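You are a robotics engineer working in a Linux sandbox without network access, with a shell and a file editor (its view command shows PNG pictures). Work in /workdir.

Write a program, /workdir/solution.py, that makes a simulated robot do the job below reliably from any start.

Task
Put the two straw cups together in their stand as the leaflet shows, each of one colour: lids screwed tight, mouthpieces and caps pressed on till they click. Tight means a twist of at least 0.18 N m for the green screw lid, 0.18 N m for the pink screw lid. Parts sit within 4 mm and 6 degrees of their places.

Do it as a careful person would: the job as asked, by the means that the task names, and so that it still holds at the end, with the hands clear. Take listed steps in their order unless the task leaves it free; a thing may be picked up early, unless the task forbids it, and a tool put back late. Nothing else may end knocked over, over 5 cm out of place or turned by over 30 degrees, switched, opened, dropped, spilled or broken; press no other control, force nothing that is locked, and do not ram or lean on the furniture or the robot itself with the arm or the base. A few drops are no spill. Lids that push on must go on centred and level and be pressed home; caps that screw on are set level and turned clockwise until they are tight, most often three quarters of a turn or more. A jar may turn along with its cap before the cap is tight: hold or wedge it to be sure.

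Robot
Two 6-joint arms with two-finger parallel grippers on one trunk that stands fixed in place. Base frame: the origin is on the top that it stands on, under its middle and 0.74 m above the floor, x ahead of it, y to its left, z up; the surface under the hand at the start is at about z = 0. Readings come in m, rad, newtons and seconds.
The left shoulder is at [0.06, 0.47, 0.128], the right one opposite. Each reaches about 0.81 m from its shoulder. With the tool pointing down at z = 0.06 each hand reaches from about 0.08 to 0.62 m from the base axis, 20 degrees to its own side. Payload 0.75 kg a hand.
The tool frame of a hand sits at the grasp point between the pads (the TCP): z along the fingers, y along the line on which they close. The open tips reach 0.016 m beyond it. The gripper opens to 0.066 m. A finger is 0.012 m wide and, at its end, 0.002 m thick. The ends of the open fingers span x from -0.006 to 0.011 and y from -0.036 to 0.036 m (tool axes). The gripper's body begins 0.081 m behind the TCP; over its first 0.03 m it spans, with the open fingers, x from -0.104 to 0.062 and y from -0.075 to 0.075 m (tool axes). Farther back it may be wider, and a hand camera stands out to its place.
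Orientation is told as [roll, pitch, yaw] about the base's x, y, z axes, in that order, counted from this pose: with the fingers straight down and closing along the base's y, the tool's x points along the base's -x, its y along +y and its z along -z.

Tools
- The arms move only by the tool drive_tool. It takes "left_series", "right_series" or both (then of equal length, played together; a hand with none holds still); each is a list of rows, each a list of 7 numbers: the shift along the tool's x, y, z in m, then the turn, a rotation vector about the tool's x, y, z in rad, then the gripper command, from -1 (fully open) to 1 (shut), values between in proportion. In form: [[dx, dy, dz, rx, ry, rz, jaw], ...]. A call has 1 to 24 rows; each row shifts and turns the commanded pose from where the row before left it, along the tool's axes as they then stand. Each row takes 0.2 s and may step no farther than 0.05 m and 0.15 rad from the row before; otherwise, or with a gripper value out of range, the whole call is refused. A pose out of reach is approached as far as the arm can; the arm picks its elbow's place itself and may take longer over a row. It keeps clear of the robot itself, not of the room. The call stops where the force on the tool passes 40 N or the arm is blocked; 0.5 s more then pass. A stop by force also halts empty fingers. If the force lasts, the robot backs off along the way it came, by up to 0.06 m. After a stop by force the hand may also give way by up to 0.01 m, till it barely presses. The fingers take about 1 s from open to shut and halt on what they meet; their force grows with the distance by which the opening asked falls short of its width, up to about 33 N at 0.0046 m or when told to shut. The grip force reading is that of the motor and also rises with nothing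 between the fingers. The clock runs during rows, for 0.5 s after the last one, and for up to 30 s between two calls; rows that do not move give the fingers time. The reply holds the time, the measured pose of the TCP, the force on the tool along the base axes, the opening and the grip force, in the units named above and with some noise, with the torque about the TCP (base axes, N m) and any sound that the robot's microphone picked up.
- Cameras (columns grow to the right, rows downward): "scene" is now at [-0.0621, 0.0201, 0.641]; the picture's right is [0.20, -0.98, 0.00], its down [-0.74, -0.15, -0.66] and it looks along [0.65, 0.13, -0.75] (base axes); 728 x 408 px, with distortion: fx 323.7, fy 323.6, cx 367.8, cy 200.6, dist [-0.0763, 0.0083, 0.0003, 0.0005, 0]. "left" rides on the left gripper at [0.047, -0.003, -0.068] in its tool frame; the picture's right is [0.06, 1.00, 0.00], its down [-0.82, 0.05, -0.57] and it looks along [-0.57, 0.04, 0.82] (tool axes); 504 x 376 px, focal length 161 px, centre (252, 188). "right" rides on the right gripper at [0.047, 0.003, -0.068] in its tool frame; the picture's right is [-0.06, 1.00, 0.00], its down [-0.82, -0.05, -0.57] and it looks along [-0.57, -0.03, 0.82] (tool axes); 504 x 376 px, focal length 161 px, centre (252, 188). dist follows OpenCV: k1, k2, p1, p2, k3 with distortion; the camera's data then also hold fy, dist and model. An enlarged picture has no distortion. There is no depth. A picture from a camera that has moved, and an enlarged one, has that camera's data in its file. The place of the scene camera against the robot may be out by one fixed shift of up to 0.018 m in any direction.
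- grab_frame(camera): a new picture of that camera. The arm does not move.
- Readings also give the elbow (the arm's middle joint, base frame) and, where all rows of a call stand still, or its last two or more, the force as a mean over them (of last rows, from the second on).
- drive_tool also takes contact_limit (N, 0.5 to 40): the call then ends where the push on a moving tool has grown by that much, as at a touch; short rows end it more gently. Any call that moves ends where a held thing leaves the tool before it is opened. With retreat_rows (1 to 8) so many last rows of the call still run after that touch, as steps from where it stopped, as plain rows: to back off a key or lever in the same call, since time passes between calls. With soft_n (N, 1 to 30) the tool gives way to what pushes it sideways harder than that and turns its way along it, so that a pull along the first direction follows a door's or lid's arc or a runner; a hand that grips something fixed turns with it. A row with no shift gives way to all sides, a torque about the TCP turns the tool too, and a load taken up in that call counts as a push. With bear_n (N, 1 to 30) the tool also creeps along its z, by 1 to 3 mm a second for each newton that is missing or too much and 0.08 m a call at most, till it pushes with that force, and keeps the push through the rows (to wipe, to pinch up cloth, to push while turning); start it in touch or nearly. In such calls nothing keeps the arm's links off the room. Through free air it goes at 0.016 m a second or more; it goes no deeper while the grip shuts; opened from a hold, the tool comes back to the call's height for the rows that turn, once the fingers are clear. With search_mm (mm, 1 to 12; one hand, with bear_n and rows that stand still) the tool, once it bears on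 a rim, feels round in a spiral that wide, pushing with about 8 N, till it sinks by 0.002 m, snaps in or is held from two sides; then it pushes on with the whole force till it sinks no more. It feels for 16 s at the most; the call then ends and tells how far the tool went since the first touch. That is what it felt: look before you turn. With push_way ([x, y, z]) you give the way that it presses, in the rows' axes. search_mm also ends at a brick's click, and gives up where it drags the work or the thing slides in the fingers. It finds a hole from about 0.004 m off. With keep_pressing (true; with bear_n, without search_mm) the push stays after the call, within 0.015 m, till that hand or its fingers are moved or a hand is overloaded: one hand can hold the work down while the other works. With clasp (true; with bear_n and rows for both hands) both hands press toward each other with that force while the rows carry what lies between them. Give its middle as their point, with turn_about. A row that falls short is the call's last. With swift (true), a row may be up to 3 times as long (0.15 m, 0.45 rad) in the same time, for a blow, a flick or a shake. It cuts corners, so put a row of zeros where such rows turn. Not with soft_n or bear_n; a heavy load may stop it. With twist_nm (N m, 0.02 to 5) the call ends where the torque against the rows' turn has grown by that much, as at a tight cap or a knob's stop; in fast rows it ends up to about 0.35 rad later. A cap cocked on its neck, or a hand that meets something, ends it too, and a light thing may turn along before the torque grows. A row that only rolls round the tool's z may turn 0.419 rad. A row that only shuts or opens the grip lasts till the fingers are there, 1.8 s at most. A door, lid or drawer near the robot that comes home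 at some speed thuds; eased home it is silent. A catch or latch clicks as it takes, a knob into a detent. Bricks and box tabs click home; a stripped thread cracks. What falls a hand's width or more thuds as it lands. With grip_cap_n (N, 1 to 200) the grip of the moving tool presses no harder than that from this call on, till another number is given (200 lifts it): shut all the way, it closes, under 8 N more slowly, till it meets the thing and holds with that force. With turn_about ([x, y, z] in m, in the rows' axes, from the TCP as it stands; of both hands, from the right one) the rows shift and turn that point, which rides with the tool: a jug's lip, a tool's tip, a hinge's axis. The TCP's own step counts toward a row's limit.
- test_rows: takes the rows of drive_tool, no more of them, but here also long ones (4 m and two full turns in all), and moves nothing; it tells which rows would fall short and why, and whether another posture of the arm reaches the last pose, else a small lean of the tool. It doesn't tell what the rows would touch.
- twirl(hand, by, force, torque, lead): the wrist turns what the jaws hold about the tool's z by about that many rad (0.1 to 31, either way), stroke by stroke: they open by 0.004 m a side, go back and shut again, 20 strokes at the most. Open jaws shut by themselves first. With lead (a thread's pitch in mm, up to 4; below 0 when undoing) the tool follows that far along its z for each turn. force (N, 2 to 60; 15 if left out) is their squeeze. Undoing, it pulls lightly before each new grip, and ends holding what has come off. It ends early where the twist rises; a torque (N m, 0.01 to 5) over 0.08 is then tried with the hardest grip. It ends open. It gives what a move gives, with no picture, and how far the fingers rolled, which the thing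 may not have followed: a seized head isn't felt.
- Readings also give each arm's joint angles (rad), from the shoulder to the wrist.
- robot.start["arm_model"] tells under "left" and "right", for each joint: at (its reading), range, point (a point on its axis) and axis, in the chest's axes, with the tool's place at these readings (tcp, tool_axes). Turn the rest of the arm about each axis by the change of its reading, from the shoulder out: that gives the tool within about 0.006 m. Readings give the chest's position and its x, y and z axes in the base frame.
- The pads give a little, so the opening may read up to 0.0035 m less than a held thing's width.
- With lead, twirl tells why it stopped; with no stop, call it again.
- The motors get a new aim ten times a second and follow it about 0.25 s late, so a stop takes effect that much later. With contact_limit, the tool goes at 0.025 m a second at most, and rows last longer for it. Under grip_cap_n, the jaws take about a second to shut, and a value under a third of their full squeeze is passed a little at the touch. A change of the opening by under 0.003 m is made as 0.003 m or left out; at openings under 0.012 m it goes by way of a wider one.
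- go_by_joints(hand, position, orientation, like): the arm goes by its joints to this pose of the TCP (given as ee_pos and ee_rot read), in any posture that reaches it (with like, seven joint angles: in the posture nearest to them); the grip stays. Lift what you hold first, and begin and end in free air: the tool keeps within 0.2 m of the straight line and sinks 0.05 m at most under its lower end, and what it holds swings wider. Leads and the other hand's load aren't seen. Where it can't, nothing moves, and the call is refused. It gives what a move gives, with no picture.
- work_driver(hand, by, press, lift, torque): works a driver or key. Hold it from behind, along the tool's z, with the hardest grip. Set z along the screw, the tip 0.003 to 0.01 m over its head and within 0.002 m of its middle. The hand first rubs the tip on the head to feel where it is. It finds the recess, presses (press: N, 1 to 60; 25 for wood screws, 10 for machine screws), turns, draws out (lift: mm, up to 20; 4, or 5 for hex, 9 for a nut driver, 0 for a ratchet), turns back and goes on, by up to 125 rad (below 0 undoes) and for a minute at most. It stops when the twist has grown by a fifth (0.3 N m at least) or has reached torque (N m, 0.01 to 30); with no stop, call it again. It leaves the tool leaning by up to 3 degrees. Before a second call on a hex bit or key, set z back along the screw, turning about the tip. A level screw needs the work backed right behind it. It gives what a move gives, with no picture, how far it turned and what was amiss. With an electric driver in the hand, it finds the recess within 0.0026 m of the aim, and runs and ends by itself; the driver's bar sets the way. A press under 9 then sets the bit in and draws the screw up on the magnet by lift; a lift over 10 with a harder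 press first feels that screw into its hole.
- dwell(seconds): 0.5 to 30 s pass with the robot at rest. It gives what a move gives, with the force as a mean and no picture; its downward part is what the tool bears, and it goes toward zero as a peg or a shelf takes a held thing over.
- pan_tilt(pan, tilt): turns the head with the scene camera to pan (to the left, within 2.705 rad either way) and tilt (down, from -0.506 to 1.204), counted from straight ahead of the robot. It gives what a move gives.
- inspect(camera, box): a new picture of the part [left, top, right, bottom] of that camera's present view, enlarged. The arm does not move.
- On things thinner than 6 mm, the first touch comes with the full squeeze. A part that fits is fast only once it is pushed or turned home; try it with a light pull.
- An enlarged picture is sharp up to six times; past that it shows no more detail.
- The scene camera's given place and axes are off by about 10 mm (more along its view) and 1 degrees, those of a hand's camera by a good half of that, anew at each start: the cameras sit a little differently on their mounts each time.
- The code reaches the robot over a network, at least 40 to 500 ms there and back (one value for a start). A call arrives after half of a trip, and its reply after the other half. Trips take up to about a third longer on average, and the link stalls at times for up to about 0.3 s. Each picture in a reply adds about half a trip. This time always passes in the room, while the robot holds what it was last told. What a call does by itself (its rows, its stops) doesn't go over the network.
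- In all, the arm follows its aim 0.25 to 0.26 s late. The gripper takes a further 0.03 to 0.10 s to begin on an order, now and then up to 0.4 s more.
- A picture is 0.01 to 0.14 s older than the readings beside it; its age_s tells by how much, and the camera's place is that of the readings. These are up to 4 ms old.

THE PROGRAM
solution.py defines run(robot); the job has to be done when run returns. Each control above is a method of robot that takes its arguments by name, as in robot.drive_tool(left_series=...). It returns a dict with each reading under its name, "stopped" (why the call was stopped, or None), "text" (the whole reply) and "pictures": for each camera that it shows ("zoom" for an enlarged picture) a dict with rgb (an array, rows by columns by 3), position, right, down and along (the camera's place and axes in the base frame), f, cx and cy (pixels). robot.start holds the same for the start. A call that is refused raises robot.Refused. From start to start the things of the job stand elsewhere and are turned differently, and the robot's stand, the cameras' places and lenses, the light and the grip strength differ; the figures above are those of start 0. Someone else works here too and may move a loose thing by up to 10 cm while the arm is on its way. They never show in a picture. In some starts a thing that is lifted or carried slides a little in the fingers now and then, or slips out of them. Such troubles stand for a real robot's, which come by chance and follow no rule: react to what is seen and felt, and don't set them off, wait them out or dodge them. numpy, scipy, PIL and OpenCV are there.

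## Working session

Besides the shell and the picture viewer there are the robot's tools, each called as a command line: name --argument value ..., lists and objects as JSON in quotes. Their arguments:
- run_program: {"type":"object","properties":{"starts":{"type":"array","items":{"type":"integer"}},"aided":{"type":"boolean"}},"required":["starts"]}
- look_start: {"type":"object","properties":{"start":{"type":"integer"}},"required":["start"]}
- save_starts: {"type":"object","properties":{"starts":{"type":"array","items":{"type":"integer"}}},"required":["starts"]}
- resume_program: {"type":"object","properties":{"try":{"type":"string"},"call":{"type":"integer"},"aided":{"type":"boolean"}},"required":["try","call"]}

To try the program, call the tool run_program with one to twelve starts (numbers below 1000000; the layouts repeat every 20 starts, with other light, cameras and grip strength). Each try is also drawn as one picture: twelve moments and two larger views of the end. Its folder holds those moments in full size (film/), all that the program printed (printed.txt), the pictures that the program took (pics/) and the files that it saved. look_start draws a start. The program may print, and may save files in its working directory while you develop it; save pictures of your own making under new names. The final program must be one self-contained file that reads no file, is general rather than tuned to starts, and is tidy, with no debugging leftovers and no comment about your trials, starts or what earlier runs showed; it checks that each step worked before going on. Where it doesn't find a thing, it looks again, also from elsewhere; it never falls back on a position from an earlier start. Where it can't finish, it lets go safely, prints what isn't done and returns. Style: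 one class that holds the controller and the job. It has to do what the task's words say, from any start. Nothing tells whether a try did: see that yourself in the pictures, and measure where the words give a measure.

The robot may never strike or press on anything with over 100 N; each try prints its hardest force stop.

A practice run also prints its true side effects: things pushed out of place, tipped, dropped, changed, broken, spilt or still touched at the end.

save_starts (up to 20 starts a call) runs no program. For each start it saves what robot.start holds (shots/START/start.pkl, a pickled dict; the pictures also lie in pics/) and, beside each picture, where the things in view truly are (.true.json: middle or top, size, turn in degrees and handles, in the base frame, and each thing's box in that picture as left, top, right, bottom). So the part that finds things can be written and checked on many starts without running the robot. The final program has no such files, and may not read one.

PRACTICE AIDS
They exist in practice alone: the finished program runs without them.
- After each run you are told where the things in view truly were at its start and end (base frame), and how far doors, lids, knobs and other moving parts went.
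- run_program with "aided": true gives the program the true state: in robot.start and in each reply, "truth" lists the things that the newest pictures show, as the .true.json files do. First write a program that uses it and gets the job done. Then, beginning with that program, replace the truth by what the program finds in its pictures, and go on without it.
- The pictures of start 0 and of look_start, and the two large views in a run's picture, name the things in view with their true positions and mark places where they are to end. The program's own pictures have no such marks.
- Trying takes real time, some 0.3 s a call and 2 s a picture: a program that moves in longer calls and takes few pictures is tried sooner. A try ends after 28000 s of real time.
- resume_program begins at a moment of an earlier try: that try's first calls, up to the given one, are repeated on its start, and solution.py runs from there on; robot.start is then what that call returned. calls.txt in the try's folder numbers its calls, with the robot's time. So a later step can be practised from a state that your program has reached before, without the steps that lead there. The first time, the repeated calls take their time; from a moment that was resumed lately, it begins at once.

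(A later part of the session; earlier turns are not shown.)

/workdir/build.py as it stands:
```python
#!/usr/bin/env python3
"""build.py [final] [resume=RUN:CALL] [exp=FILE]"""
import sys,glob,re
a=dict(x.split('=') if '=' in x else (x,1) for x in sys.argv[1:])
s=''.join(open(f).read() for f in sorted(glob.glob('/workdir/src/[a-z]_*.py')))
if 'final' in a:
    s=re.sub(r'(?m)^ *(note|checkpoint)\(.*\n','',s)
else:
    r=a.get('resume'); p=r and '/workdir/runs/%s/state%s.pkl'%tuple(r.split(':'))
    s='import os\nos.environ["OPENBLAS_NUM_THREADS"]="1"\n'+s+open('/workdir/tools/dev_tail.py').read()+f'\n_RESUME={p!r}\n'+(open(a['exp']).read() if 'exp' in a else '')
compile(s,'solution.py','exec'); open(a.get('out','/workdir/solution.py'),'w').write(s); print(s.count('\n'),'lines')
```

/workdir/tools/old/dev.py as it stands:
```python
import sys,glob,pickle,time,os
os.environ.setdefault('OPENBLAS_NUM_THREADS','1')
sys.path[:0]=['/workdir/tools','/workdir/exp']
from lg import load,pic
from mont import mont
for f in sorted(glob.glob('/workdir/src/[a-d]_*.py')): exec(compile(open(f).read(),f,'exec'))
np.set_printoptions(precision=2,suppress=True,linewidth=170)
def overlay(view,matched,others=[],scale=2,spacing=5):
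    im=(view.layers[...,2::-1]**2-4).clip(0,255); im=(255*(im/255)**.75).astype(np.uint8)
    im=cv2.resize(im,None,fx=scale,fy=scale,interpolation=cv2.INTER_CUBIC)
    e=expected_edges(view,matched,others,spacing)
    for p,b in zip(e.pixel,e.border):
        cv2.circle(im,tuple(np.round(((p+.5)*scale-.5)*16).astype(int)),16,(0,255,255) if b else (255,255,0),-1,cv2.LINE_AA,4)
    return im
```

```bash
cd /workdir && cat src/f_plan.py; cat tools/dev_tail.py tools/dev.py tools/plan.py tools/det.py
```

```text
# ---------------------------------------------------------------------------- planning

def through(*postures):
    """Close joint waypoints from one posture to the next."""
    return np.vstack([np.linspace(a, b, 2 + int(norm((b - a) * (1, 1, 0.8, 0.4, 0.4, 0.25)) / 0.025))
                      for a, b in zip(postures, postures[1:])])


def free_path(arm, goal, things, random):
    """A short way to the goal's joint angles that keeps well clear of the things, or None."""
    load = apply(arm.hold, arm.load.shape.skin) if arm.load else None
    gap = max(arm.gap, WIDEST * (1 - arm.jaw) / 2)
    ends = room_around(arm, np.array([arm.q, goal]), gap, things, load)

    def is_free(path, wanted):
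        tips = links(path)[2][:, :3, 3]
        allowed = np.minimum((ends - 2 * MM + 0.15 * norm(tips[:, None] - tips[[0, -1]])).min(1), wanted)
        return all(np.all(room_around(arm, path[::k], gap, things, load) >= allowed[::k]) for k in (5, 1))

    def raised(q, height):
        T = links(q)[2]
        options = joints_for(pose(T[:3, :3], T[:3, 3] * np.linspace(1, (0.6, 0.6, 1), 9) + EZ * height))
        return options[np.argmax(np.minimum(joint_room(options), 0))]

    routes = [()] + [(raised(arm.q, a), raised(goal, b)) for a in (0, 0.05, 0.1, 0.17) for b in (0, 0.05, 0.1, 0.17)]
    middle = (arm.q + goal) / 2 * (1, 0, 0, 1, 1, 1) + (0, -0.3, 1.6, 0, 0, 0)
    for via in middle + random.normal(size=(24, 6)) * (0.4, 0.3, 0.3, 0.5, 0.3, 0.5):
        routes.append((raised(arm.q, random.uniform(0, 0.12)), via, raised(goal, random.uniform(0, 0.12))))
    paths = sorted((through(arm.q, *route, goal) for route in routes
                    if all(joint_room(q) > -0.05 for q in route)), key=len)
    return next((path for wanted in (0.028, 0.01) for path in paths if is_free(path, wanted)), None)


def viewing_postures(arm, target, things, random, count=9):
    """Postures with widely differing wrists from which the hand's camera sees the target."""
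    x, y, z, heading, tilt, spin = random.uniform((-0.2, -0.05, 0.17, -np.pi, 0, -np.pi),
                                                  (0.08, 0.3, 0.26, np.pi, 1.1, np.pi), (3000, 6)).T
    tools = pose(about(EZ, heading) @ about(EY, tilt) @ about(EZ, spin) @ DOWN, target + np.c_[x, y * arm.sign, z])
    cameras, q = tools @ arm.mount, joints_for(inverse(arm.base) @ tools)
    facing = np.sum(unit(target - cameras[:, :3, 3]) * (tools[:, :3, :3] @ (-0.8, 0, 0.6)), 1)
    q = q[(joint_room(q) > 0.2) & (facing > 0.8) & (np.abs(q[:, 3]) < 1.8)]
    q = q[room_around(arm, q, WIDEST, things + [thing("parts", TABLE, pose(p=EZ * 0.11))]) > 0.029]
    chosen = [q[norm(q - arm.q).argmin()]]
    while len(chosen) < count:
        chosen.append(q[norm((q[:, None] - chosen) * (2, 1, 1, 1, 1.5, 0.6)).min(1).argmax()])
    tour = [chosen.pop(0)]
    while chosen:
        tour.append(chosen.pop(norm(chosen - tour[-1]).argmin()))
    return tour


def fine_step(arm, point, error, slack):
    """The joint step that best removes a small error, sparing joints that move unreliably."""
    rates = jacobian(arm, arm.q, point) / slack[:, None]
    used = (np.arange(64)[:, None] >> np.arange(6)) & 1
    steps = np.linalg.pinv(rates * used[:, None], 1e-4) @ (error / slack) * used
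    doubt = used * (5e-4 + 0.5 * DEAD_BAND * (steps * arm.lean <= 0)) + 0.05 * np.abs(steps)
    return steps[np.argmin(norm(steps @ rates.T - error / slack) ** 2 + norm(doubt * norm(rates.T)) ** 2)]


# Where a part may be held, in mm: x, z, width, depth of the tips beyond that point; and a cost.
GRIP_SITES = {
    CUP: [(0, 84, 52, 8, 0), (0, 84, 52, 5, 0.3), (0, 58, 58.6, 10, 1.5)],
    RING: [(50, 1, 7, 10, 0), (41.5, 3, 7, 7, 0.4), (41.5, 3, 7, 4.5, 0.8), (56.3, -17, 7, 7, 1)],
    STRAW: [(0, 103, 10, 11, 0), (0, 104, 10, 6, 0.4)],
    LID: [(0, 23, 37.8, 3, 0), (0, 24.5, 37.8, 3, 0.6), (0, 12, 59.6, 6, 0.8)],
    MOUTHPIECE: [(0, 11, 17, 7, 0), (0, 11, 17, 5, 0.2), (0, 11, 17, 3.5, 0.7)],
    CAP: [(0, 30, 44.4, 11, 0), (0, 34, 44.4, 6, 0.4)],
}
BACK_OFF = 0.05


@cache
def grips_for(kind):
    """Poses of the tool on a part at which only the pads touch it."""
    grips, part = [], [thing(kind, SHAPES[kind], pose())]
    for x, z, width, bite, cost in GRIP_SITES[kind]:
        rolls = np.arange(-75, 76, 15) if x == 41.5 else [0]
        roll, pitch, flip = np.reshape(np.meshgrid(rolls, np.arange(-170, 181, 10), [0, 180] if x else [0]), (3, -1))
        tools = (pose(about(EX, roll * DEG) @ about(EY, pitch * DEG) @ DOWN @ about(EZ, flip * DEG), (x * MM, 0, z * MM))
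                 @ pose(p=(-PAD_X, 0, bite * MM - TIP)))
        gap = min((width + 13) * MM, WIDEST)
        balls = np.vstack([hand_balls((width + 2.5) * MM), hand_balls(gap)])
        free = clearance(apply_each(tools, balls[:, :3]), balls[:, 3], part).min(1) > 0.3 * MM
        grips += [Record(tool=T, width=width * MM, gap=gap, cost=cost) for T in tools[free]]
    return grips


def approaches(arm, kind, T, grips, things, rise, eye=None):
    """For each grip, the cost and the best tool pose for taking a part from pose T or leaving it there.

    The part is also raised by rise, and the hand keeps out of the sight of eye if it can.
    """
    count = 2 if kind == RING else 36 if len(grips) == 1 else 24
    level = swing(EZ, T[:3, 2]) @ about(EZ, np.arctan2(T[1, 2], T[0, 2]))
    spun = pose((T[:3, :3] if kind == RING else level) @ about(EZ, np.arange(count) * 2 * np.pi / count), T[:3, 3])
    tools = spun @ np.array([grip.tool for grip in grips])[:, None]
    q = joints_for(inverse(arm.stand) @ np.stack([tools, tools @ pose(p=-EZ * BACK_OFF), pose(p=EZ * rise) @ tools]))
    room, gaps = joint_room(q).min(0), np.array([grip.gap for grip in grips])
    possible = (room > 0) & (np.abs(q - q[0]).max((0, -1)) < 0.8) & (tools[..., 2, 2] < 0.2)
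    space = np.zeros(room.shape)
    for gap in np.unique(gaps):
        chosen = possible & (gaps == gap)[:, None]
        space[chosen] = 1
        for stage in q:
            space[chosen] = np.minimum(space[chosen], room_around(arm, stage[chosen], gap, things))
            chosen &= space > 2.5 * MM
    cost = (0.4 * np.arccos(np.clip(-tools[..., 2, 2], -1, 1)) ** 2 + 1.5 * np.clip(1 - room / 0.3, 0, 1) ** 2
            + 2 * np.clip(1 - space / 0.008, 0, 1) ** 2 + 0.02 * norm(q[0, ..., 3::2]) ** 2)
    if eye is not None:
        palm = (tools @ (-0.02, 0, -0.11, 1))[..., :3] - T[:3, 3]
        cost += np.clip(1.2 - norm(np.cross(palm, unit(eye - T[:3, 3]))) / 0.08, 0, 0.7)
    cost[space <= 2.5 * MM] = np.inf
    return cost.min(1), tools[np.arange(len(grips)), cost.argmin(1)]




# ============================================================================ development wrapper
import os as _os, pickle as _pickle, time as _time, traceback as _traceback
np.set_printoptions(precision=2, suppress=True, linewidth=200)
cv2.setNumThreads(1)
_D = Record(log=None, text=None, calls=0, shots=0, time=0, job=None)


def _fmt(a):
    if isinstance(a, (float, np.floating)): return f"{a:.2f}"
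    if isinstance(a, (list, tuple)): return "(" + " ".join(map(_fmt, a)) + ")"
    return str(a)


def overlay(view, matched, others=[], scale=2, spacing=6):
    im = (view.layers[..., 2::-1] ** 2 - 4).clip(0, 255); im = (255 * (im / 255) ** .75).astype(np.uint8)
    im = cv2.resize(im, None, fx=scale, fy=scale, interpolation=cv2.INTER_CUBIC)
    e = expected_edges(view, matched, others, spacing)
    for p, b in zip(e.pixel, e.border):
        cv2.circle(im, tuple(np.round(((p + .5) * scale - .5) * 16).astype(int)), 14, (0, 255, 255) if b else (255, 255, 0), -1, cv2.LINE_AA, 4)
    return im


def note(tag, *args):
    if args and hasattr(args[0], "layers"):
        _D.shots += 1
        if _D.text: cv2.imwrite(f"o{_D.shots:03d}_{tag}.jpg", overlay(*args, scale=1 if args[0].size[0] > 600 else 1.5), [1, 85])
        args = (f"o{_D.shots:03d}",)
        return
    print(f"[{_D.calls} o{_D.shots}]", tag, *map(_fmt, args), file=_D.text, flush=True)


def checkpoint(job):
    if _D.text:
        _pickle.dump({k: v for k, v in vars(job).items() if k != "robot"}, open(f"state{_D.calls}.pkl", "wb"))
    note("checkpoint", _D.time)


class _Logged:
    def __init__(self, robot, start):
        self._robot, self.start, self.Refused = robot, start, robot.Refused
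        self._keep("start", {}, start)

    def _keep(self, name, args, reply):
        r = dict(reply)
        r["pictures"] = {c: {**p, "rgb": cv2.imencode(".png", p["rgb"])[1]} for c, p in reply["pictures"].items()}
        _pickle.dump((name, args, r), _D.log); _D.log.flush()

    def __getattr__(self, name):
        def call(**args):
            reply = getattr(self._robot, name)(**args)
            _D.calls += 1; _D.time = reply.get("time", _D.time)
            self._keep(name, args, reply)
            if reply.get("stopped"): note("STOPPED", reply["stopped"])
            for k in reply:
                if "sound" in k or "hear" in k: note("SOUND", k, reply[k])
            return reply
        return call


def run(robot):
    _D.log, _D.text = open("log.pkl", "wb"), open("notes.txt", "w")
    try:
        if robot.start["time"] > 1 and _RESUME:
            start = _pickle.load(open(_os.path.dirname(_RESUME) + "/log.pkl", "rb"))[2]
            for p in start["pictures"].values(): p["rgb"] = cv2.imdecode(p["rgb"], 1)
            job = StrawCupJob(_Logged(robot, start))
            vars(job).update(_pickle.load(open(_RESUME, "rb")))
            _D.calls = int(_os.path.basename(_RESUME)[5:-4])
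            for part in job.parts: part.shape = SHAPES[part.kind]
            job.prepare = lambda: None
        else:
            job = StrawCupJob(_Logged(robot, robot.start))
        (_experiment if "_experiment" in globals() else StrawCupJob.run)(job)
    except Exception:
        note("CRASH", _traceback.format_exc()); print(_traceback.format_exc()[-600:])
    note("cpu", _time.process_time(), "sim", _D.time)
import sys,glob,pickle,time,os,json
os.environ.setdefault('OPENBLAS_NUM_THREADS','1')
sys.path[:0]=['/workdir/tools']
from mont import mont
for f in sorted(glob.glob('/workdir/src/[a-z]_*.py'))+['/workdir/tools/dev_tail.py']: exec(compile(open(f).read(),f,'exec'))
U=np.repeat([MM,DEG],3)
def load(run):
    out=[]; f=open(glob.glob(f'/workdir/runs/{run}/log.pkl')[0],'rb')
    while True:
        try: out.append(pickle.load(f))
        except Exception: return out
def dec(r): return {**r,'pictures':{c:{**p,'rgb':cv2.imdecode(p['rgb'],1)} for c,p in r['pictures'].items()}}
class Replay:
    """Plays a log back; skips ahead to the next call of the asked name."""
    Refused=KeyError
    def __init__(s,run,at=0): s.L=load(run); s.start=dec(s.L[0][2]); s.i=at
    def __getattr__(s,name):
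        def call(**k):
            s.i+=1
            while s.L[s.i][0]!=name: s.i+=1
            _D.calls=s.i; return dec(s.L[s.i][2])
        return call
def restore(run,call,first=0):
    job=StrawCupJob(Replay(run,call-first)); vars(job).update(pickle.load(open(f'/workdir/runs/{run}/state{call}.pkl','rb')))
    for p in job.parts: p.shape=SHAPES[p.kind]
    return job
class Fake:
    """Ideal arms without pictures."""
    Refused=KeyError
    def __init__(s,start):
        s.start=start; s.r=dict(start); s.n=0
    def drive_tool(s,**k):
        from scipy.spatial.transform import Rotation as Ro
        for h in SIDES:
            rows=k.get(h+'_series')
            if not rows: continue
            assert len(rows)<=24
            T=pose(Ro.from_euler('xyz',s.r[h+'_ee_rot']).as_matrix()@DOWN,s.r[h+'_ee_pos'])
            for r in rows:
                assert norm(r[:3])<=.05 and norm(r[3:6])<=.15,r
                T=T@pose(rot(r[3:6]),r[:3])
            s.n+=len(rows)*.2+.7
            s.r={**s.r,h+'_ee_pos':T[:3,3],h+'_ee_rot':Ro.from_matrix(T[:3,:3]@DOWN).as_euler('xyz'),h+'_finger_gap':.033*(1-r[6]),'stopped':None}
        return s.r
from det import *
import dev
N=dev.note
for run in [os.path.basename(r) for a in sys.argv[1:] for r in sorted(glob.glob('/workdir/runs/'+a))]:
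    dev.note=lambda *a:0
    j,v,truth,off=stock(run); j.take_stock(v,j.parts); out=[]; t=time.time()
    dev.note=lambda tag,*a: tag=='plan' and out.append(f'{a[1][0]}{a[2]:.1f}/{a[7]:.0f}/{a[8]:.0f}'+('S%.0f'%a[9][2] if a[9] else ''))
    for p in j.parts:
        try: j.plan(p)
        except RuntimeError as e: out.append('NONE '+p.name)
        p.pose=j.seat_of(p); p.done=True
    print(run[-7:],*out,round(time.time()-t))
from dev import *
def stock(run):
    R=Replay(run); j=StrawCupJob(R); v=j.find_workplace(); truth={t['name']:t for e in R.L[:R.i+1] for t in e[2].get('truth',[])}
    off=j.board.pose[:3,3]-(np.array(truth['pink screw lid']['centre'])+[.085,.29,0]); off[2]=0
    return j,v,truth,off
if __name__=='__main__':
  for run in [os.path.basename(r) for a in sys.argv[1:] for r in sorted(glob.glob('/workdir/runs/'+a))]:
    j,v,truth,off=stock(run); t0=time.time(); j.take_stock(v,j.parts); out=[]
    for p in j.parts:
        t=truth.get(p.name)
        if p.pose is None: out.append('MISSING '+p.name); continue
        if t is None: out.append('untrue '+p.name); continue
        e=(middle_of(p)-off-t['centre'])/MM
        if norm(e)>6 or abs(tilt_of(p.pose)/DEG-t['tilt'])>8: out.append(f"{p.name} {norm(e):.0f}mm {tilt_of(p.pose)/DEG:.0f}/{t['tilt']}")
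    print(run,round(time.time()-t0,1),out); cv2.imwrite(f'/workdir/pics/d_{run}.jpg',overlay(v,j.fixtures+j.located(),j.robot_in(v),1))
```

```bash
cd /workdir && cat src/g_job.py
```

```text
# ---------------------------------------------------------------------------- the job

class StrawCupJob:
    """The controller of both arms and the cameras, and the steps of the leaflet.

    A step that goes wrong raises RuntimeError; the part is then looked for and tried again.
    """

    def __init__(self, robot):
        self.robot = robot
        self.arms = [Record(side=side, sign=sign, shoulder=np.array([0.0598, 0.47 * sign, 0.128]), jaw=-1.0,
                            lean=np.zeros(6), told_mount=pose(), load=None) for side, sign in SIDES.items()]
        self.parts = [Record(**vars(thing(f"{colour} {kind}", SHAPES[kind], None, colour)), kind=kind, done=False)
                      for kind in KINDS for colour in COLOURS]
        self.table = thing("table", TABLE, pose())
        self.head = self.board = self.leaflet = None
        self.fixtures, self.room, self.frame = [], [], []
        self.random = np.random.default_rng(0)
        for arm in self.arms:
            use_model(arm, 0 * MODEL_SPREAD)
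        self.read(robot.start)
        for arm in self.arms:
            arm.aim = arm.q
            arm.mount = arm.told_mount = inverse(arm.pose) @ camera_pose(robot.start["pictures"][arm.side])

    # ------------------------------------------------------------------------ what is where

    def located(self):
        return [part for part in self.parts if part.pose is not None]

    def other(self, arm):
        return without(self.arms, arm)[0]

    def obstacles(self, arm, *left_out):
        """What the arm keeps clear of; the fingertips may come closer to the table and the board."""
        floors = [placed(item, nudged(item.pose, -2 * MM * EZ)) for item in [self.table] + self.fixtures[:1]]
        return without(floors + self.room + self.frame + self.fixtures[1:] + self.located()
                       + arm_things(self.other(arm)), arm.load, *left_out)

    def mate_of(self, part):
        return next(item for item in self.fixtures + self.parts
                    if item.colour == part.colour and item.name.endswith(JOINTS[part.kind].mate))

    def seat_of(self, part):
        """The part's pose when assembled, turned as little as possible from its present one."""
        fitting, T = JOINTS[part.kind], part.pose
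        R = swing(T[:3, 2], EZ) @ T[:3, :3]
        if part.kind == RING:
            R = self.board.pose[:3, :3] @ about(EZ, np.copysign(np.pi / 2, T[:3, 0] @ self.board.pose[:3, 1]))
        return pose(R, apply(self.mate_of(part).pose, EZ * fitting.mouth) + EZ * (fitting.height - fitting.mouth))

    def off_seat(self, part):
        """How far the part is beside and above its seat, and by what angle it is turned from it."""
        fitting = JOINTS[part.kind]
        meeting = pose(p=EZ * max(fitting.mouth - fitting.height - fitting.entry, 0))
        error = difference(part.pose @ meeting, self.seat_of(part) @ meeting)
        return Record(beside=norm(error[:2]), above=error[2], angle=norm(error[3:]), meeting=meeting[:3, 3])

    def is_on_seat(self, part):
        off = self.off_seat(part)
        return off.beside < 3 * MM and off.angle < 5 * DEG and abs(off.above) < (3 if part.kind in KINDS[:3] else 12) * MM

    # ------------------------------------------------------------------------ moving

    def read(self, reply):
        self.reply = reply
        for arm in self.arms:
            roll, pitch, yaw = reply[f"{arm.side}_ee_rot"]
            arm.reading = joints_for(pose(about(EZ, yaw) @ about(EY, pitch) @ about(EX, roll) @ DOWN,
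                                          reply[f"{arm.side}_ee_pos"] - arm.shoulder))
            arm.q = arm.reading + arm.offsets
            arm.pose = arm.base @ links(arm.q)[2]
            arm.gap = reply[f"{arm.side}_finger_gap"]
            if arm.load:
                arm.load.pose = arm.pose @ arm.hold

    def play(self, arm, rows, **options):
        self.read(self.robot.drive_tool(**{f"{arm.side}_series": [[*map(float, row), arm.jaw] for row in rows]},
                                        **options))
        return self.reply["stopped"]

    def follow(self, arm, path, speed=1.0, pressing=False, **options):
        """Drives along joint waypoints, taking up each joint's dead band where it turns round."""
        path = np.vstack([arm.aim, path])
        tools = links(path)[2]
        strides = np.array([difference(a, b) for a, b in zip(tools[1:], tools)])
        marks = np.cumsum(np.r_[0, 1e-9 + np.max([norm(strides[:, :3]) / 0.036, norm(strides[:, 3:]) / 0.118,
                                                  np.abs(np.diff(path, axis=0)).max(1) / 0.2], 0)])
        count = int(marks[-1] / speed + 2.5)
        pace = np.minimum(np.minimum(np.arange(count), np.arange(count)[::-1]) * 0.5 + 0.4, 1)
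        aims = np.array([np.interp(np.cumsum(np.r_[0, pace]) / pace.sum() * marks[-1], marks, q) for q in path.T]).T
        orders = [aims[0] + DEAD_BAND * arm.lean]
        for k in range(1, len(aims)):
            ahead = aims[k:] - aims[k - 1]
            clear = np.abs(ahead) > 4e-4
            arm.lean = np.where(clear.any(0), np.sign(ahead[clear.argmax(0), np.arange(6)]), arm.lean)
            orders.append(aims[k] + DEAD_BAND * arm.lean)
        tools = links(orders - arm.offsets)[2]
        rows = [np.r_[step[:3, 3], rotvec(step)] for step in np.linalg.inv(tools[:-1]) @ tools[1:]] + [np.zeros(6)]
        for chunk in np.array_split(rows, -(-len(rows) // 24)):
            stopped = self.play(arm, chunk, **options)
            if stopped:
                arm.aim = arm.q
                return stopped
        arm.aim = path[-1] if pressing else arm.q
        return None

    def drive(self, arm, path, speed=1.0):
        stopped = self.follow(arm, path, speed)
        if stopped:
            raise RuntimeError(f"the {arm.side} arm stopped: {stopped}")

    def line(self, arm, target):
        """Joint waypoints along the straight way to a tool pose."""
        start = arm.base @ links(arm.aim)[2]
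        change = difference(target, start)
        shares = np.linspace(0, 1, 2 + int(norm(change[:3]) / 0.006 + norm(change[3:]) / 0.05))[1:]
        path = joints_for(inverse(arm.base) @ np.array([nudged(start, *(change * s).reshape(2, 3)) for s in shares]))
        if joint_room(path).min() < min(-0.09, joint_room(arm.aim) - 0.01):
            raise RuntimeError(f"the {arm.side} arm can't reach that far")
        return path

    def slide(self, arm, target, speed=0.5):
        self.drive(arm, self.line(arm, target), speed)

    def settle(self, arm, target, point=(0, 0, 0.01), slack=(0.5, 0.5, 0.6)):
        """Creeps till the readings put a point of the tool within slack (mm) of its target."""
        slack = np.r_[np.array(slack) * MM, [1.0 * DEG] * 3]
        for _ in range(4):
            error = difference(target @ pose(p=point), arm.pose @ pose(p=point))
            step = fine_step(arm, point, error, slack)
            note("  settle", error / np.repeat([MM, DEG], 3), step * 1e3)
            if norm(error / slack) < 1.3 or not step.any():
                break
            self.drive(arm, arm.q + step, 0.3)

    def set_gap(self, arm, gap, **options):
        arm.jaw = float(1 - 2 * gap / WIDEST)
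        self.play(arm, np.zeros((2, 6)), **options)

    def let_go(self, arm, gap):
        if arm.load:
            arm.load.carrier = arm.load = None
        self.set_gap(arm, gap)

    def back_off(self, arm):
        self.slide(arm, arm.pose @ pose(p=-EZ * BACK_OFF), 0.4)

    def go_to(self, arm, target):
        self.travel(arm, joints_for(inverse(arm.stand) @ target))

    def travel(self, arm, goal):
        """Goes to the joint angles through free air."""
        arm.base = arm.stand
        self.read(self.reply)
        path = free_path(arm, goal, self.obstacles(arm), self.random)
        if path is None:
            raise RuntimeError(f"no free way for the {arm.side} arm")
        self.drive(arm, path)

    def park(self, arm):
        goal = joints_for(pose(DOWN, (0.22, 0.09 * arm.sign, 0.16)))
        if np.abs(goal - arm.q).max() > 0.1:
            self.travel(arm, goal)

    # ------------------------------------------------------------------------ looking

    def enlarged(self, camera, corners):
        return self.robot.inspect(camera=camera, box=[int(round(c)) for c in corners])["pictures"]["zoom"]

    def overview(self):
        """One sharp picture of the whole work top."""
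        told = self.robot.start["pictures"]["scene"]
        size, centre = np.array(told["rgb"].shape[1::-1]), np.array([told["cx"], told["cy"]])
        low, high = np.clip(centre + told["f"] * np.array([(-0.9, -0.36), (0.9, 0.62)]), 0, size)
        span = np.max((high - low) / size) * 0.56 * size
        picture = mosaic([self.enlarged("scene", (x, y, x + span[0], y + span[1]))
                          for x in (low[0], high[0] - span[0]) for y in (low[1], high[1] - span[1])])
        self.head = self.head or Record(pose=camera_pose(picture))
        return view_of(picture, self.head)

    def hand_view(self, arm):
        return view_of(self.robot.grab_frame(camera=arm.side)["pictures"][arm.side], arm, arm.mount)

    def close_view(self, arm, point, radius):
        """An enlarged picture round a point, by the arm's camera or, without an arm, the head's."""
        name, body, mount = (arm.side, arm, arm.mount) if arm else ("scene", self.head, pose())
        told, local = self.robot.start["pictures"][name], apply(inverse(body.pose @ mount), point)
        depth, size = max(local[2], 0.03), np.array(told["rgb"].shape[1::-1])
        flat = local[:2] / depth
        flat *= np.polyval([*told.get("dist", (0, 0))[1::-1], 1], flat @ flat)
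        half = np.clip(told["f"] * radius * norm(local) / depth ** 2, 34, size / 2)
        centre = np.clip((told["cx"], told["cy"]) + told["f"] * flat, half, size - half)
        return view_of(self.enlarged(name, np.r_[centre - half, centre + half]), body, mount)

    def measure(self, arm, views, free, reaches):
        """Fits the hand and the free things to the pictures and keeps what that tells of the hand."""
        marks = self.fixtures + self.located()
        fit([(view, marks, self.robot_in(view)) for view in views], [(arm, stiffness(1.2, 0.2))] + free, reaches)
        arm.base = arm.pose @ inverse(links(arm.q)[2])
        if arm.load:
            arm.hold = inverse(arm.pose) @ arm.load.pose
        note("  measure", difference(arm.pose, arm.stand @ links(arm.q)[2]) / np.repeat([MM, DEG], 3), [(b.name, b.match.outline, b.match.outer, b.match.detail, b.match.inner) for b, _ in free], *[note("m", v, marks, self.robot_in(v)) or "" for v in views])

    def look_at_seat(self, arm, part, doubt):
        """Measures a part at its seat, and its mate, from the head and the hand; doubt is in mm."""
        mate, fitting = self.mate_of(part), JOINTS[part.kind]
        point = (apply(mate.pose, EZ * fitting.mouth) + middle_of(part)) / 2
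        free = [(part, stiffness(doubt, 1.5 * doubt))] + [(mate, stiffness((0.4, 0.4, 0.1), 0.15))] * (part.kind != CUP)
        self.measure(arm, [self.close_view(None, point, 0.075), self.close_view(arm, point, 0.07)], free,
                     (22, 14, 8, 5, 4) if doubt > 1.5 else (9, 5, 4))
        if part.match.share < 0.45 or part.match.count < 15:
            raise RuntimeError(f"the {part.name} isn't where it should be")
        note("  off", part.name, (apply(part.pose, self.off_seat(part).meeting) - apply(self.seat_of(part), self.off_seat(part).meeting)) / MM, self.off_seat(part).angle / DEG, "mate", (mate.pose[:3, 3] - self.board.pose[:3, 3]) / MM, tilt_of(mate.pose) / DEG)
        return self.off_seat(part)

    def find_workplace(self):
        for pan, tilt in ((0.05, 1.0), (0.3, 0.9), (-0.25, 0.9)):
            self.read(self.robot.pan_tilt(pan=pan, tilt=tilt))
            self.robot.dwell(seconds=1)
            self.head = None
            view = self.overview()
            T, colours = find_stand(view)
            if T is None:
                continue
            self.board = Record(pose=T)
            self.fixtures = fixtures_on(self.board, colours)
            fit([(view, self.fixtures, [])],
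                [(self.head, stiffness(12, 1.2)), (self.board, stiffness((30, 30, 0.01), (0.001, 0.001, 4)))],
                (24, 16, 10, 6, 4, 3), 9)
            if self.fixtures[0].match.share > 0.5:
                self.leaflet = thing("leaflet", LEAFLET, find_leaflet(view, self.board))
                self.room = [self.leaflet, thing("wall", WALL, self.board.pose @ pose(p=EX * 0.36))]
                self.frame = [thing("mast", MAST, pose())] + [
                    thing("foot", ARM_FOOT, pose(p=arm.shoulder * (1, 1, 0))) for arm in self.arms]
                return view
        raise RuntimeError("the stand is nowhere to be seen")

    def robot_in(self, view):
        return self.frame + [item for arm in self.arms
                             for item in (finger_things(arm) if view.body is arm else arm_things(arm))]

    def scenery(self, view, *left_out):
        return without(self.fixtures + self.located() + self.robot_in(view), *left_out)

    def still_there(self, view, part):
        """Whether the picture shows the part in its place, or can't show it; forgets a wrong place."""
        if part.pose is None:
            return False
        guess, known = placed(part, part.pose), self.scenery(view, part)
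        known = near_in(view, guess, known)
        fit([(view, [guess], known)], [(guess, stiffness((2, 2, 0.7), (1, 1, 5)))], (6, 3), 5)
        judge(view, guess, evidence(view, part.colour, known))
        if guess.sure:
            part.pose = guess.pose
        elif guess.missed > max(0.15, 0.5 * guess.seen):
            part.pose = None
        return guess.sure or guess.seen + guess.missed < 0.3 and part.pose is not None

    def take_stock(self, view, parts):
        """Finds loose parts in a picture, the plainest first."""
        supports = [self.table] + self.fixtures + [part for part in self.parts if part.done]
        for colour in COLOURS:
            sought = {part.name: part for part in parts if part.colour == colour and not self.still_there(view, part)}
            while sought:
                found = locate(view, list(sought.values()), self.scenery(view, *sought.values()), supports,
                               self.leaflet)
                if not found:
                    break
                for guess in [g for g in found if g.sure] or [max(found, key=lambda g: g.worth / g.area)]:
                    sought.pop(guess.name).pose = guess.pose
                    note("found", guess.name, middle_of(guess) / MM, tilt_of(guess.pose) / DEG, guess.sure, guess.seen, guess.missed, guess.match.outline)
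        note("stock", view, self.fixtures + self.located(), self.robot_in(view))

    def sighting(self, arm, reach):
        """Joint readings, the hand camera's true pose and its weights, or None if the picture is unclear."""
        view, marks = self.hand_view(arm), self.fixtures + self.located()
        shift = best_shift(view, marks, finger_things(arm), reach)
        spot, eye = project(view, self.board.pose[:3, 3])[0].clip(80, 300), pose(p=eye_of(view)[:3, 3])
        arm.pose = eye @ pose(swing(rays(view, spot + shift), rays(view, spot))) @ inverse(eye) @ arm.pose
        doubt = fit([(view, marks, self.robot_in(view))], [(arm, stiffness(20, 4))], (16, 12, 8, 5, 3), 8)
        if sum(m.match.count for m in marks) <= 0.5 * sum(m.match.outer + m.match.inner for m in marks):
            return None
        return arm.reading, eye_of(view), np.linalg.inv(np.linalg.cholesky(doubt + np.linalg.inv(stiffness(0.5, 0.12))))

    def learn_arm(self, arm):
        """Looks at the work from several postures to learn where the hand and its camera truly are."""
        sightings = []
        for q in viewing_postures(arm, self.board.pose[:3, 3], self.obstacles(arm), self.random):
            self.travel(arm, q)
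            sighting = self.sighting(arm, 36 if len(sightings) < 3 else 15)
            if sighting:
                sightings.append(sighting)
                calibrate(arm, sightings)
            self.read(self.reply)
            arm.aim = arm.q
        note("model", arm.model[:18] / np.r_[[MM] * 3, [DEG] * 3, [MM] * 3, [DEG] * 9], calibrate(arm, sightings))
        self.park(arm)
        if len(sightings) < 4:
            raise RuntimeError(f"the {arm.side} hand's camera doesn't show the work")

    def survey(self):
        for arm in self.arms:
            self.park(arm)
        self.take_stock(self.overview(), [part for part in self.parts if not part.done and not part.carrier])

    # ------------------------------------------------------------------------ fetching a part

    def ways(self, part, T, rise, arms=None, grips=None, eye=None):
        """Costs and tool poses, by arm and grip, for handling the part at pose T."""
        costs, tools = zip(*(approaches(arm, part.kind, T, grips or grips_for(part.kind),
                                        self.obstacles(arm, part), rise, eye) for arm in arms or self.arms))
        return np.array(costs), np.array(tools)

    def ways_to_seat(self, part, arms=None, grips=None):
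        return self.ways(part, self.seat_of(part), JOINTS[part.kind].rise, arms, grips, self.head.pose[:3, 3])

    def stopovers(self, part):
        """Poses in which the part can be left on a free spot, to be taken anew."""
        x, y = np.mgrid[0.1:0.33:0.015, -0.3:0.31:0.02].reshape(2, -1)
        inside = np.min((0.135, 0.36) - np.abs(apply(inverse(self.board.pose), np.c_[x, y, 0 * x])[:, :2]), 1)
        spots, radius = np.c_[x, y, 9 * MM * (inside > 0)], part.shape.radius
        space = clearance(spots + EZ * 0.01, 0, without(self.frame + self.fixtures[1:] + self.located(), part), 0.1)
        worth = np.where((np.abs(inside) > 0.7 * radius) & (space > radius), space - 0.1 * np.abs(y), -np.inf)
        upright = [T for T in resting_poses(part.kind) if part.kind not in (RING, STRAW) and tilt_of(T) < 0.1]
        lying = [T for T in resting_poses(part.kind) if 0.1 < tilt_of(T) < 1.6]
        for _ in range(3):
            if np.isfinite(worth.max()):
                spot = spots[worth.argmax()]
                worth[norm(spots - spot) < 0.12] = -np.inf
                yield from (nudged(T, spot) for T in upright + lying[::len(lying) // 6])

    def plan(self, part):
        """The arm, the grip and the tool pose for taking the part, and a stopover if it needs one."""
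        grips = grips_for(part.kind)
        own = np.array([grip.cost for grip in grips])
        (taking, tools), (seating, _) = self.ways(part, part.pose, 0.06), self.ways_to_seat(part)
        best, stopover = own + taking + seating, None
        for T in self.stopovers(part):
            if best.min() < 6 or stopover is not None and best.min() < 9:
                break
            there, _ = self.ways(part, T, 0.06)
            total = own + taking + there + min((own + there + seating).min(), 30 + 10 * tilt_of(T)) + 4
            if total.min() < best.min():
                best, stopover = total, T
        if np.isinf(best.min()):
            raise RuntimeError(f"no hand can get at the {part.name}")
        a, g = np.unravel_index(best.argmin(), best.shape)
        note("plan", part.name, self.arms[a].side, best.min(), own[g], taking[a, g], seating[a, g], "tilt", 180 - tilt_of(tools[a, g]) / DEG, 180 - tilt_of(grips[g].tool) / DEG, "" if stopover is None else ("STOPOVER", stopover[:3, 3], tilt_of(stopover) / DEG))
        return self.arms[a], grips[g], tools[a, g], stopover

    def pick(self, part):
        arm, grip, tool, stopover = self.plan(part)
        hold = inverse(tool) @ part.pose
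        arm.jaw = float(1 - 2 * grip.gap / WIDEST)
        self.go_to(arm, tool @ pose(p=-EZ * BACK_OFF))
        self.measure(arm, [self.hand_view(arm)], [(part, stiffness((3, 3, 1.5), (3, 3, 6)))], (12, 7, 4, 3))
        if part.match.outline < 0.6:
            raise RuntimeError(f"the {part.name} has moved")
        note("  pick moved", difference(part.pose @ inverse(hold), tool) / np.repeat([MM, DEG], 3))
        tool = part.pose @ inverse(hold)
        self.slide(arm, tool @ pose(p=-EZ * 0.02))
        self.slide(arm, tool, 0.25)
        self.settle(arm, tool)
        self.set_gap(arm, 0, grip_cap_n=JOINTS[part.kind].squeeze)
        note("  gripped", arm.gap / MM, grip.width / MM, self.reply[f"{arm.side}_grasp_force"])
        if not -5 * MM < arm.gap - grip.width < 3 * MM:
            self.let_go(arm, grip.gap)
            raise RuntimeError(f"the fingers missed the {part.name}")
        arm.load, arm.hold, arm.grip, arm.stopover, part.carrier = part, hold, grip, stopover, arm
        self.slide(arm, nudged(arm.pose, EZ * 0.06), 0.4)
        self.look_at_load(arm)
        return arm

    def look_at_load(self, arm):
        part, before = arm.load, arm.hold
        view = self.close_view(arm, middle_of(part), part.shape.radius + 0.025)
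        self.measure(arm, [view], [(part, stiffness(3, 5))], (20, 12, 7, 4, 3))
        note("  in hand", difference(arm.hold, before) / np.repeat([MM, DEG], 3))

    # ------------------------------------------------------------------------ putting it on

    def deliver(self, arm):
        """Takes the held part to its seat if this grip allows that, else to a stopover."""
        part, grips = arm.load, [Record(tool=inverse(arm.hold), gap=arm.grip.gap)]
        cost, tools = self.ways_to_seat(part, [arm], grips)
        if np.isfinite(cost[0, 0]) and arm.stopover is None:
            self.go_to(arm, nudged(tools[0, 0], EZ * JOINTS[part.kind].rise))
            return self.insert(arm)
        for T in chain([] if arm.stopover is None else [arm.stopover], self.stopovers(part)):
            cost, tools = self.ways(part, T, 0.05, [arm], grips)
            if np.isfinite(cost[0, 0]):
                self.go_to(arm, nudged(tools[0, 0], EZ * 0.05))
                self.slide(arm, tools[0, 0], 0.3)
                self.settle(arm, tools[0, 0])
                self.let_go(arm, arm.grip.gap)
                return self.back_off(arm)
        raise RuntimeError(f"no place to put the {part.name}")

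    def hold_above_seat(self, arm, height):
        return nudged(self.seat_of(arm.load), EZ * height) @ inverse(arm.hold)

    def insert(self, arm):
        """Centres the held part just above its mate, lowers it on and lets go."""
        part, fitting = arm.load, JOINTS[arm.load.kind]
        hover = fitting.entry + 2.5 * MM
        off = self.look_at_seat(arm, part, 3)
        for _ in range(3):
            self.slide(arm, self.hold_above_seat(arm, max(off.above, hover + 8 * MM)), 0.3)
            self.slide(arm, self.hold_above_seat(arm, hover), 0.3)
            for _ in range(5):
                self.settle(arm, self.hold_above_seat(arm, hover), apply(arm.hold, off.meeting),
                            (0.5 * fitting.play / MM, 0.5 * fitting.play / MM, 1.5))
                off = self.look_at_seat(arm, part, 1)
                if off.beside < fitting.play and off.angle < 2 * DEG:
                    break
            inside = max(fitting.entry - 6 * MM, 0)
            self.slide(arm, nudged(arm.pose, EZ * (inside - off.above)), 0.1)
            off = self.look_at_seat(arm, part, 2)
            if off.above < inside + 2.5 * MM and off.angle < 4 * DEG:
                break
        else:
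            raise RuntimeError(f"the {part.name} doesn't go on")
        self.slide(arm, self.hold_above_seat(arm, 0), 0.12)
        note("  down", self.reply[f"{arm.side}_contact_force"], self.look_at_seat(arm, part, 2).above / MM)
        self.let_go(arm, arm.grip.gap)
        self.back_off(arm)
        self.look_at_seat(arm, part, 2)

    # ------------------------------------------------------------------------ the steps

    def prepare(self):
        for arm in self.arms:
            self.park(arm)
        self.take_stock(self.find_workplace(), self.parts)
        for arm in self.arms:
            self.learn_arm(arm)

    def install(self, part):
        for _ in range(2):
            self.survey()
            if not self.is_on_seat(part):
                self.deliver(self.pick(part))
            if self.is_on_seat(part):
                part.done = True
                return
        raise RuntimeError("failed")

    def run(self):
        self.prepare()
        for part in self.parts[:7]:
            if not part.done:
                checkpoint(self)
                self.install(part)
        checkpoint(self)


def run(robot):
    StrawCupJob(robot).run()
```

```bash
cd /workdir && ./build.py
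```

```text
1573 lines
```

run_program --starts '[1,4]' --aided true

```text
start 1: the program ran to its end; ended at 150 s after 79 calls; force stops 0; side effects: none; picture: runs/008_start1/film.png
truly, at the start (base frame, m): green cup middle [0.116, 0.27, 0.046], turned 154.0 degrees; green handle ring middle [0.298, 0.379, 0.033], turned 167.0 degrees; green valve straw middle [0.273, 0.29, 0.027], turned -33.0 degrees; pink cup middle [0.211, 0.153, 0.055], turned -170.0 degrees; pink handle ring middle [0.388, -0.235, 0.039], turned -90.0 degrees; pink valve straw middle [0.488, -0.218, 0.057], turned 110.0 degrees; green screw lid middle [0.187, 0.035, 0.023], turned -75.0 degrees; green mouthpiece middle [0.211, 0.222, 0.017], turned -75.0 degrees; green dust cap middle [0.499, 0.395, 0.022], turned -19.0 degrees; pink screw lid middle [0.225, -0.24, 0.023], turned -90.0 degrees; pink mouthpiece middle [0.235, -0.07, 0.017], turned -59.0 degrees; pink dust cap middle [0.145, -0.091, 0.022], turned -18.0 degrees; white cup stand middle [0.31, 0.05, 0.024], turned -90.0 degrees; straw cup board middle [0.31, 0.05, 0.044], turned -90.0 degrees; straw cup leaflet middle [0.59, 0.079, 0.133], turned -89.0 degrees
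truly, at the end (base frame, m): green cup middle [0.31, 0.117, 0.065], turned -177.0 degrees; green handle ring middle [0.291, 0.364, 0.025], turned 169.0 degrees; green valve straw middle [0.275, 0.289, 0.027], turned -34.0 degrees; pink cup middle [0.211, 0.153, 0.055], turned -170.0 degrees; pink handle ring middle [0.388, -0.235, 0.039], turned -90.0 degrees; pink valve straw middle [0.488, -0.218, 0.057], turned 110.0 degrees; green screw lid middle [0.187, 0.035, 0.023], turned -75.0 degrees; green mouthpiece middle [0.211, 0.222, 0.017], turned -75.0 degrees; green dust cap middle [0.499, 0.395, 0.022], turned -19.0 degrees; pink screw lid middle [0.225, -0.24, 0.023], turned -90.0 degrees; pink mouthpiece middle [0.235, -0.07, 0.017], turned -59.0 degrees; pink dust cap middle [0.145, -0.091, 0.022], turned -18.0 degrees; white cup stand middle [0.31, 0.05, 0.024], turned -90.0 degrees; straw cup board middle [0.31, 0.05, 0.044], turned -90.0 degrees; straw cup leaflet middle [0.59, 0.079, 0.133], turned -89.0 degrees
~~~~~~~~~~~^^^^^
  File "solution.py", line 1488, in run
    self.install(part)
    ~~~~~~~~~~~~^^^^^^
  File "solution.py", line 1477, in install
    self.deliver(self.pick(part))
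    ~~~~~~~~~~~~^^^^^^^^^^^^^^^^^
  File "solution.py", line 1423, in deliver
    return self.insert(arm)
           ~~~~~~~~~~~^^^^^
  File "solution.py", line 1462, in insert
    self.look_at_seat(arm, part, 2)
    ~~~~~~~~~~~~~~~~~^^^^^^^^^^^^^^
  File "solution.py", line 1247, in look_at_seat
    raise RuntimeError(f"the {part.name} isn't where it should be")
RuntimeError: the green cup isn't where it should be

start 4: the program ran to its end; ended at 178 s after 90 calls; force stops 0; side effects: cups green is still touched; picture: runs/008_start4/film.png
truly, at the start (base frame, m): green cup middle [0.127, 0.084, 0.046], turned 166.0 degrees; green handle ring middle [0.394, 0.351, 0.028], turned -120.0 degrees; green valve straw middle [0.475, 0.227, 0.024], turned -75.0 degrees; pink cup middle [0.463, -0.036, 0.055], turned 121.0 degrees; pink handle ring middle [0.438, -0.285, 0.039], turned -90.0 degrees; pink valve straw middle [0.162, -0.205, 0.057], turned 94.0 degrees; green screw lid middle [0.275, 0.29, 0.023], turned -90.0 degrees; green mouthpiece middle [0.476, -0.125, 0.017], turned -65.0 degrees; green dust cap middle [0.526, 0.322, 0.025], turned -36.0 degrees; pink screw lid middle [0.275, -0.29, 0.023], turned -90.0 degrees; pink mouthpiece middle [0.26, 0.028, 0.017], turned -2.0 degrees; pink dust cap middle [0.224, -0.026, 0.031], turned -68.0 degrees; white cup stand middle [0.36, 0.0, 0.024], turned -90.0 degrees; straw cup board middle [0.36, 0.0, 0.044], turned -90.0 degrees; straw cup leaflet middle [0.637, 0.003, 0.133], turned -90.0 degrees
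truly, at the end (base frame, m): green cup middle [0.36, 0.068, 0.069], turned -168.0 degrees; green handle ring middle [0.394, 0.351, 0.028], turned -120.0 degrees; green valve straw middle [0.475, 0.227, 0.024], turned -75.0 degrees; pink cup middle [0.463, -0.036, 0.055], turned 121.0 degrees; pink handle ring middle [0.438, -0.285, 0.039], turned -90.0 degrees; pink valve straw middle [0.162, -0.205, 0.057], turned 94.0 degrees; green screw lid middle [0.275, 0.29, 0.023], turned -90.0 degrees; green mouthpiece middle [0.476, -0.125, 0.017], turned -65.0 degrees; green dust cap middle [0.526, 0.322, 0.025], turned -36.0 degrees; pink screw lid middle [0.275, -0.29, 0.023], turned -90.0 degrees; pink mouthpiece middle [0.26, 0.028, 0.017], turned -2.0 degrees; pink dust cap middle [0.224, -0.026, 0.031], turned -68.0 degrees; white cup stand middle [0.36, 0.0, 0.024], turned -90.0 degrees; straw cup board middle [0.36, 0.0, 0.044], turned -90.0 degrees; straw cup leaflet middle [0.637, 0.003, 0.133], turned -90.0 degrees
 line 1477, in install
    self.deliver(self.pick(part))
    ~~~~~~~~~~~~^^^^^^^^^^^^^^^^^
  File "solution.py", line 1423, in deliver
    return self.insert(arm)
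           ~~~~~~~~~~~^^^^^
  File "solution.py", line 1459, in insert
    note("  down", self.reply[f"{arm.side}_contact_force"], self.look_at_seat(arm, part, 2).above / MM)
                                                            ~~~~~~~~~~~~~~~~~^^^^^^^^^^^^^^
  File "solution.py", line 1247, in look_at_seat
    raise RuntimeError(f"the {part.name} isn't where it should be")
RuntimeError: the green cup isn't where it should be
```

```bash
cd /workdir && grep -v found runs/008_start1/notes.txt | cut -c1-220 | head -60; ls runs/008_start1
```

```text
[27 o1] model [-12.77 -12.94  -1.56   0.25  -0.42  -0.     7.41  -1.17  -4.88   0.12  -0.37   0.07  -1.23   0.66  -0.53   3.33  -0.91   1.15] [1.41 1.24 1.18 2.99 1.11 3.43 1.34 1.98 1.52]
[48 o1] model [-12.47  -9.78   0.89  -0.26   0.38  -0.    -9.98   0.73   6.07   0.23  -0.9   -0.16  -0.06  -0.68   0.37  -0.63  -0.74  -2.57] [1.95 3.52 1.29 1.43 1.33 1.81 1.09 2.1  1.66]
[49 o1] checkpoint 117.30
[53 o2] plan green cup left 0.00 0.00 0.00 0.00 tilt 0.25 0.00 
[55 o3]   measure [-0.8   0.56 -0.96 -0.08 -0.06  0.02] ((green cup 0.74 43 0.79 39)) 
[55 o3]   pick moved [-0.34 -1.23 -1.42 -0.86  0.33  0.02]
[57 o3]   settle [ 0.02  0.08 -0.16 -0.1  -0.16 -0.17] [0.   0.72 0.   0.   0.   3.12]
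[58 o3]   gripped 50.90 52.00 11.60
[60 o4]   measure [-0.69  0.87 -0.28 -0.15  0.03 -0.05] ((green cup 0.90 92 0.90 110)) 
[60 o4]   in hand [ 0.86  1.04 -2.86 -0.78  0.41 -0.  ]
[63 o6]   measure [-0.56 -0.02  0.87  0.03  0.02 -0.44] ((green cup 0.93 160 0.96 253))  
[63 o6]   off green cup [-1.49 -2.19 46.59] 0.42 mate [ 0.14 68.   19.  ] 0.00
[65 o6]   settle [ 0.4   0.04 -2.95  0.15  0.11  0.  ] [ 0.    6.8  -0.    1.11 -2.68  0.  ]
[66 o6]   settle [-0.36  0.42 -0.56  0.2   0.22  0.03] [0.   0.   1.58 0.   0.   0.  ]
[67 o6]   settle [0.32 0.32 0.35 0.15 0.1  0.09] [ 0.    0.    0.    1.63  0.   -2.06]
[69 o8]   measure [-0.43  0.01  1.17  0.17 -0.11  0.08] ((green cup 0.82 154 0.95 256))  
[69 o8]   off green cup [-0.29 -0.34 22.47] 0.19 mate [ 0.14 68.   19.  ] 0.00
[72 o10]   measure [-0.55  0.08  1.32  0.15 -0.    0.17] ((green cup 0.59 130 0.92 251))  
[72 o10]   off green cup [-0.59 -0.2  15.11] 0.40 mate [ 0.14 68.   19.  ] 0.00
[75 o12]   measure [-0.35  0.25  1.49  0.11  0.16  0.31] ((green cup 0.37 35 0.82 79))  
[75 o12]   off green cup [ 0.26 -0.41 -0.79] 0.62 mate [ 0.14 68.   19.  ] 0.00
[75 o12]   down (1.30 -0.40 9.30) -0.79
[79 o14]   measure [-0.78 -0.59  1.1   0.44 -0.01  0.14] ((green cup 0.00 4 1.00 1))  
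[79 o14] CRASH Traceback (most recent call last):
  File "solution.py", line 1568, in run
    (_experiment if "_experiment" in globals() else StrawCupJob.run)(job)
    ~~~~~~~~~~~~~~~~~~~~~~~~~~~~~~~~~~~~~~~~~~~~~~~~~~~~~~~~~~~~~~~~^^^^^
  File "solution.py", line 1488, in run
    self.install(part)
    ~~~~~~~~~~~~^^^^^^
  File "solution.py", line 1477, in install
    self.deliver(self.pick(part))
    ~~~~~~~~~~~~^^^^^^^^^^^^^^^^^
  File "solution.py", line 1423, in deliver
    return self.insert(arm)
           ~~~~~~~~~~~^^^^^
  File "solution.py", line 1462, in insert
    self.look_at_seat(arm, part, 2)
    ~~~~~~~~~~~~~~~~~^^^^^^^^^^^^^^
  File "solution.py", line 1247, in look_at_seat
    raise RuntimeError(f"the {part.name} isn't where it should be")
RuntimeError: the green cup isn't where it should be

[79 o14] cpu 11.80 sim 149.70
calls.txt
film
film.png
log.pkl
notes.txt
o001_stock.jpg
o002_stock.jpg
o003_m.jpg
o004_m.jpg
o005_m.jpg
o006_m.jpg
o007_m.jpg
o008_m.jpg
o009_m.jpg
o010_m.jpg
o011_m.jpg
o012_m.jpg
o013_m.jpg
o014_m.jpg
pics
printed.txt
solution.py
state49.pkl
```

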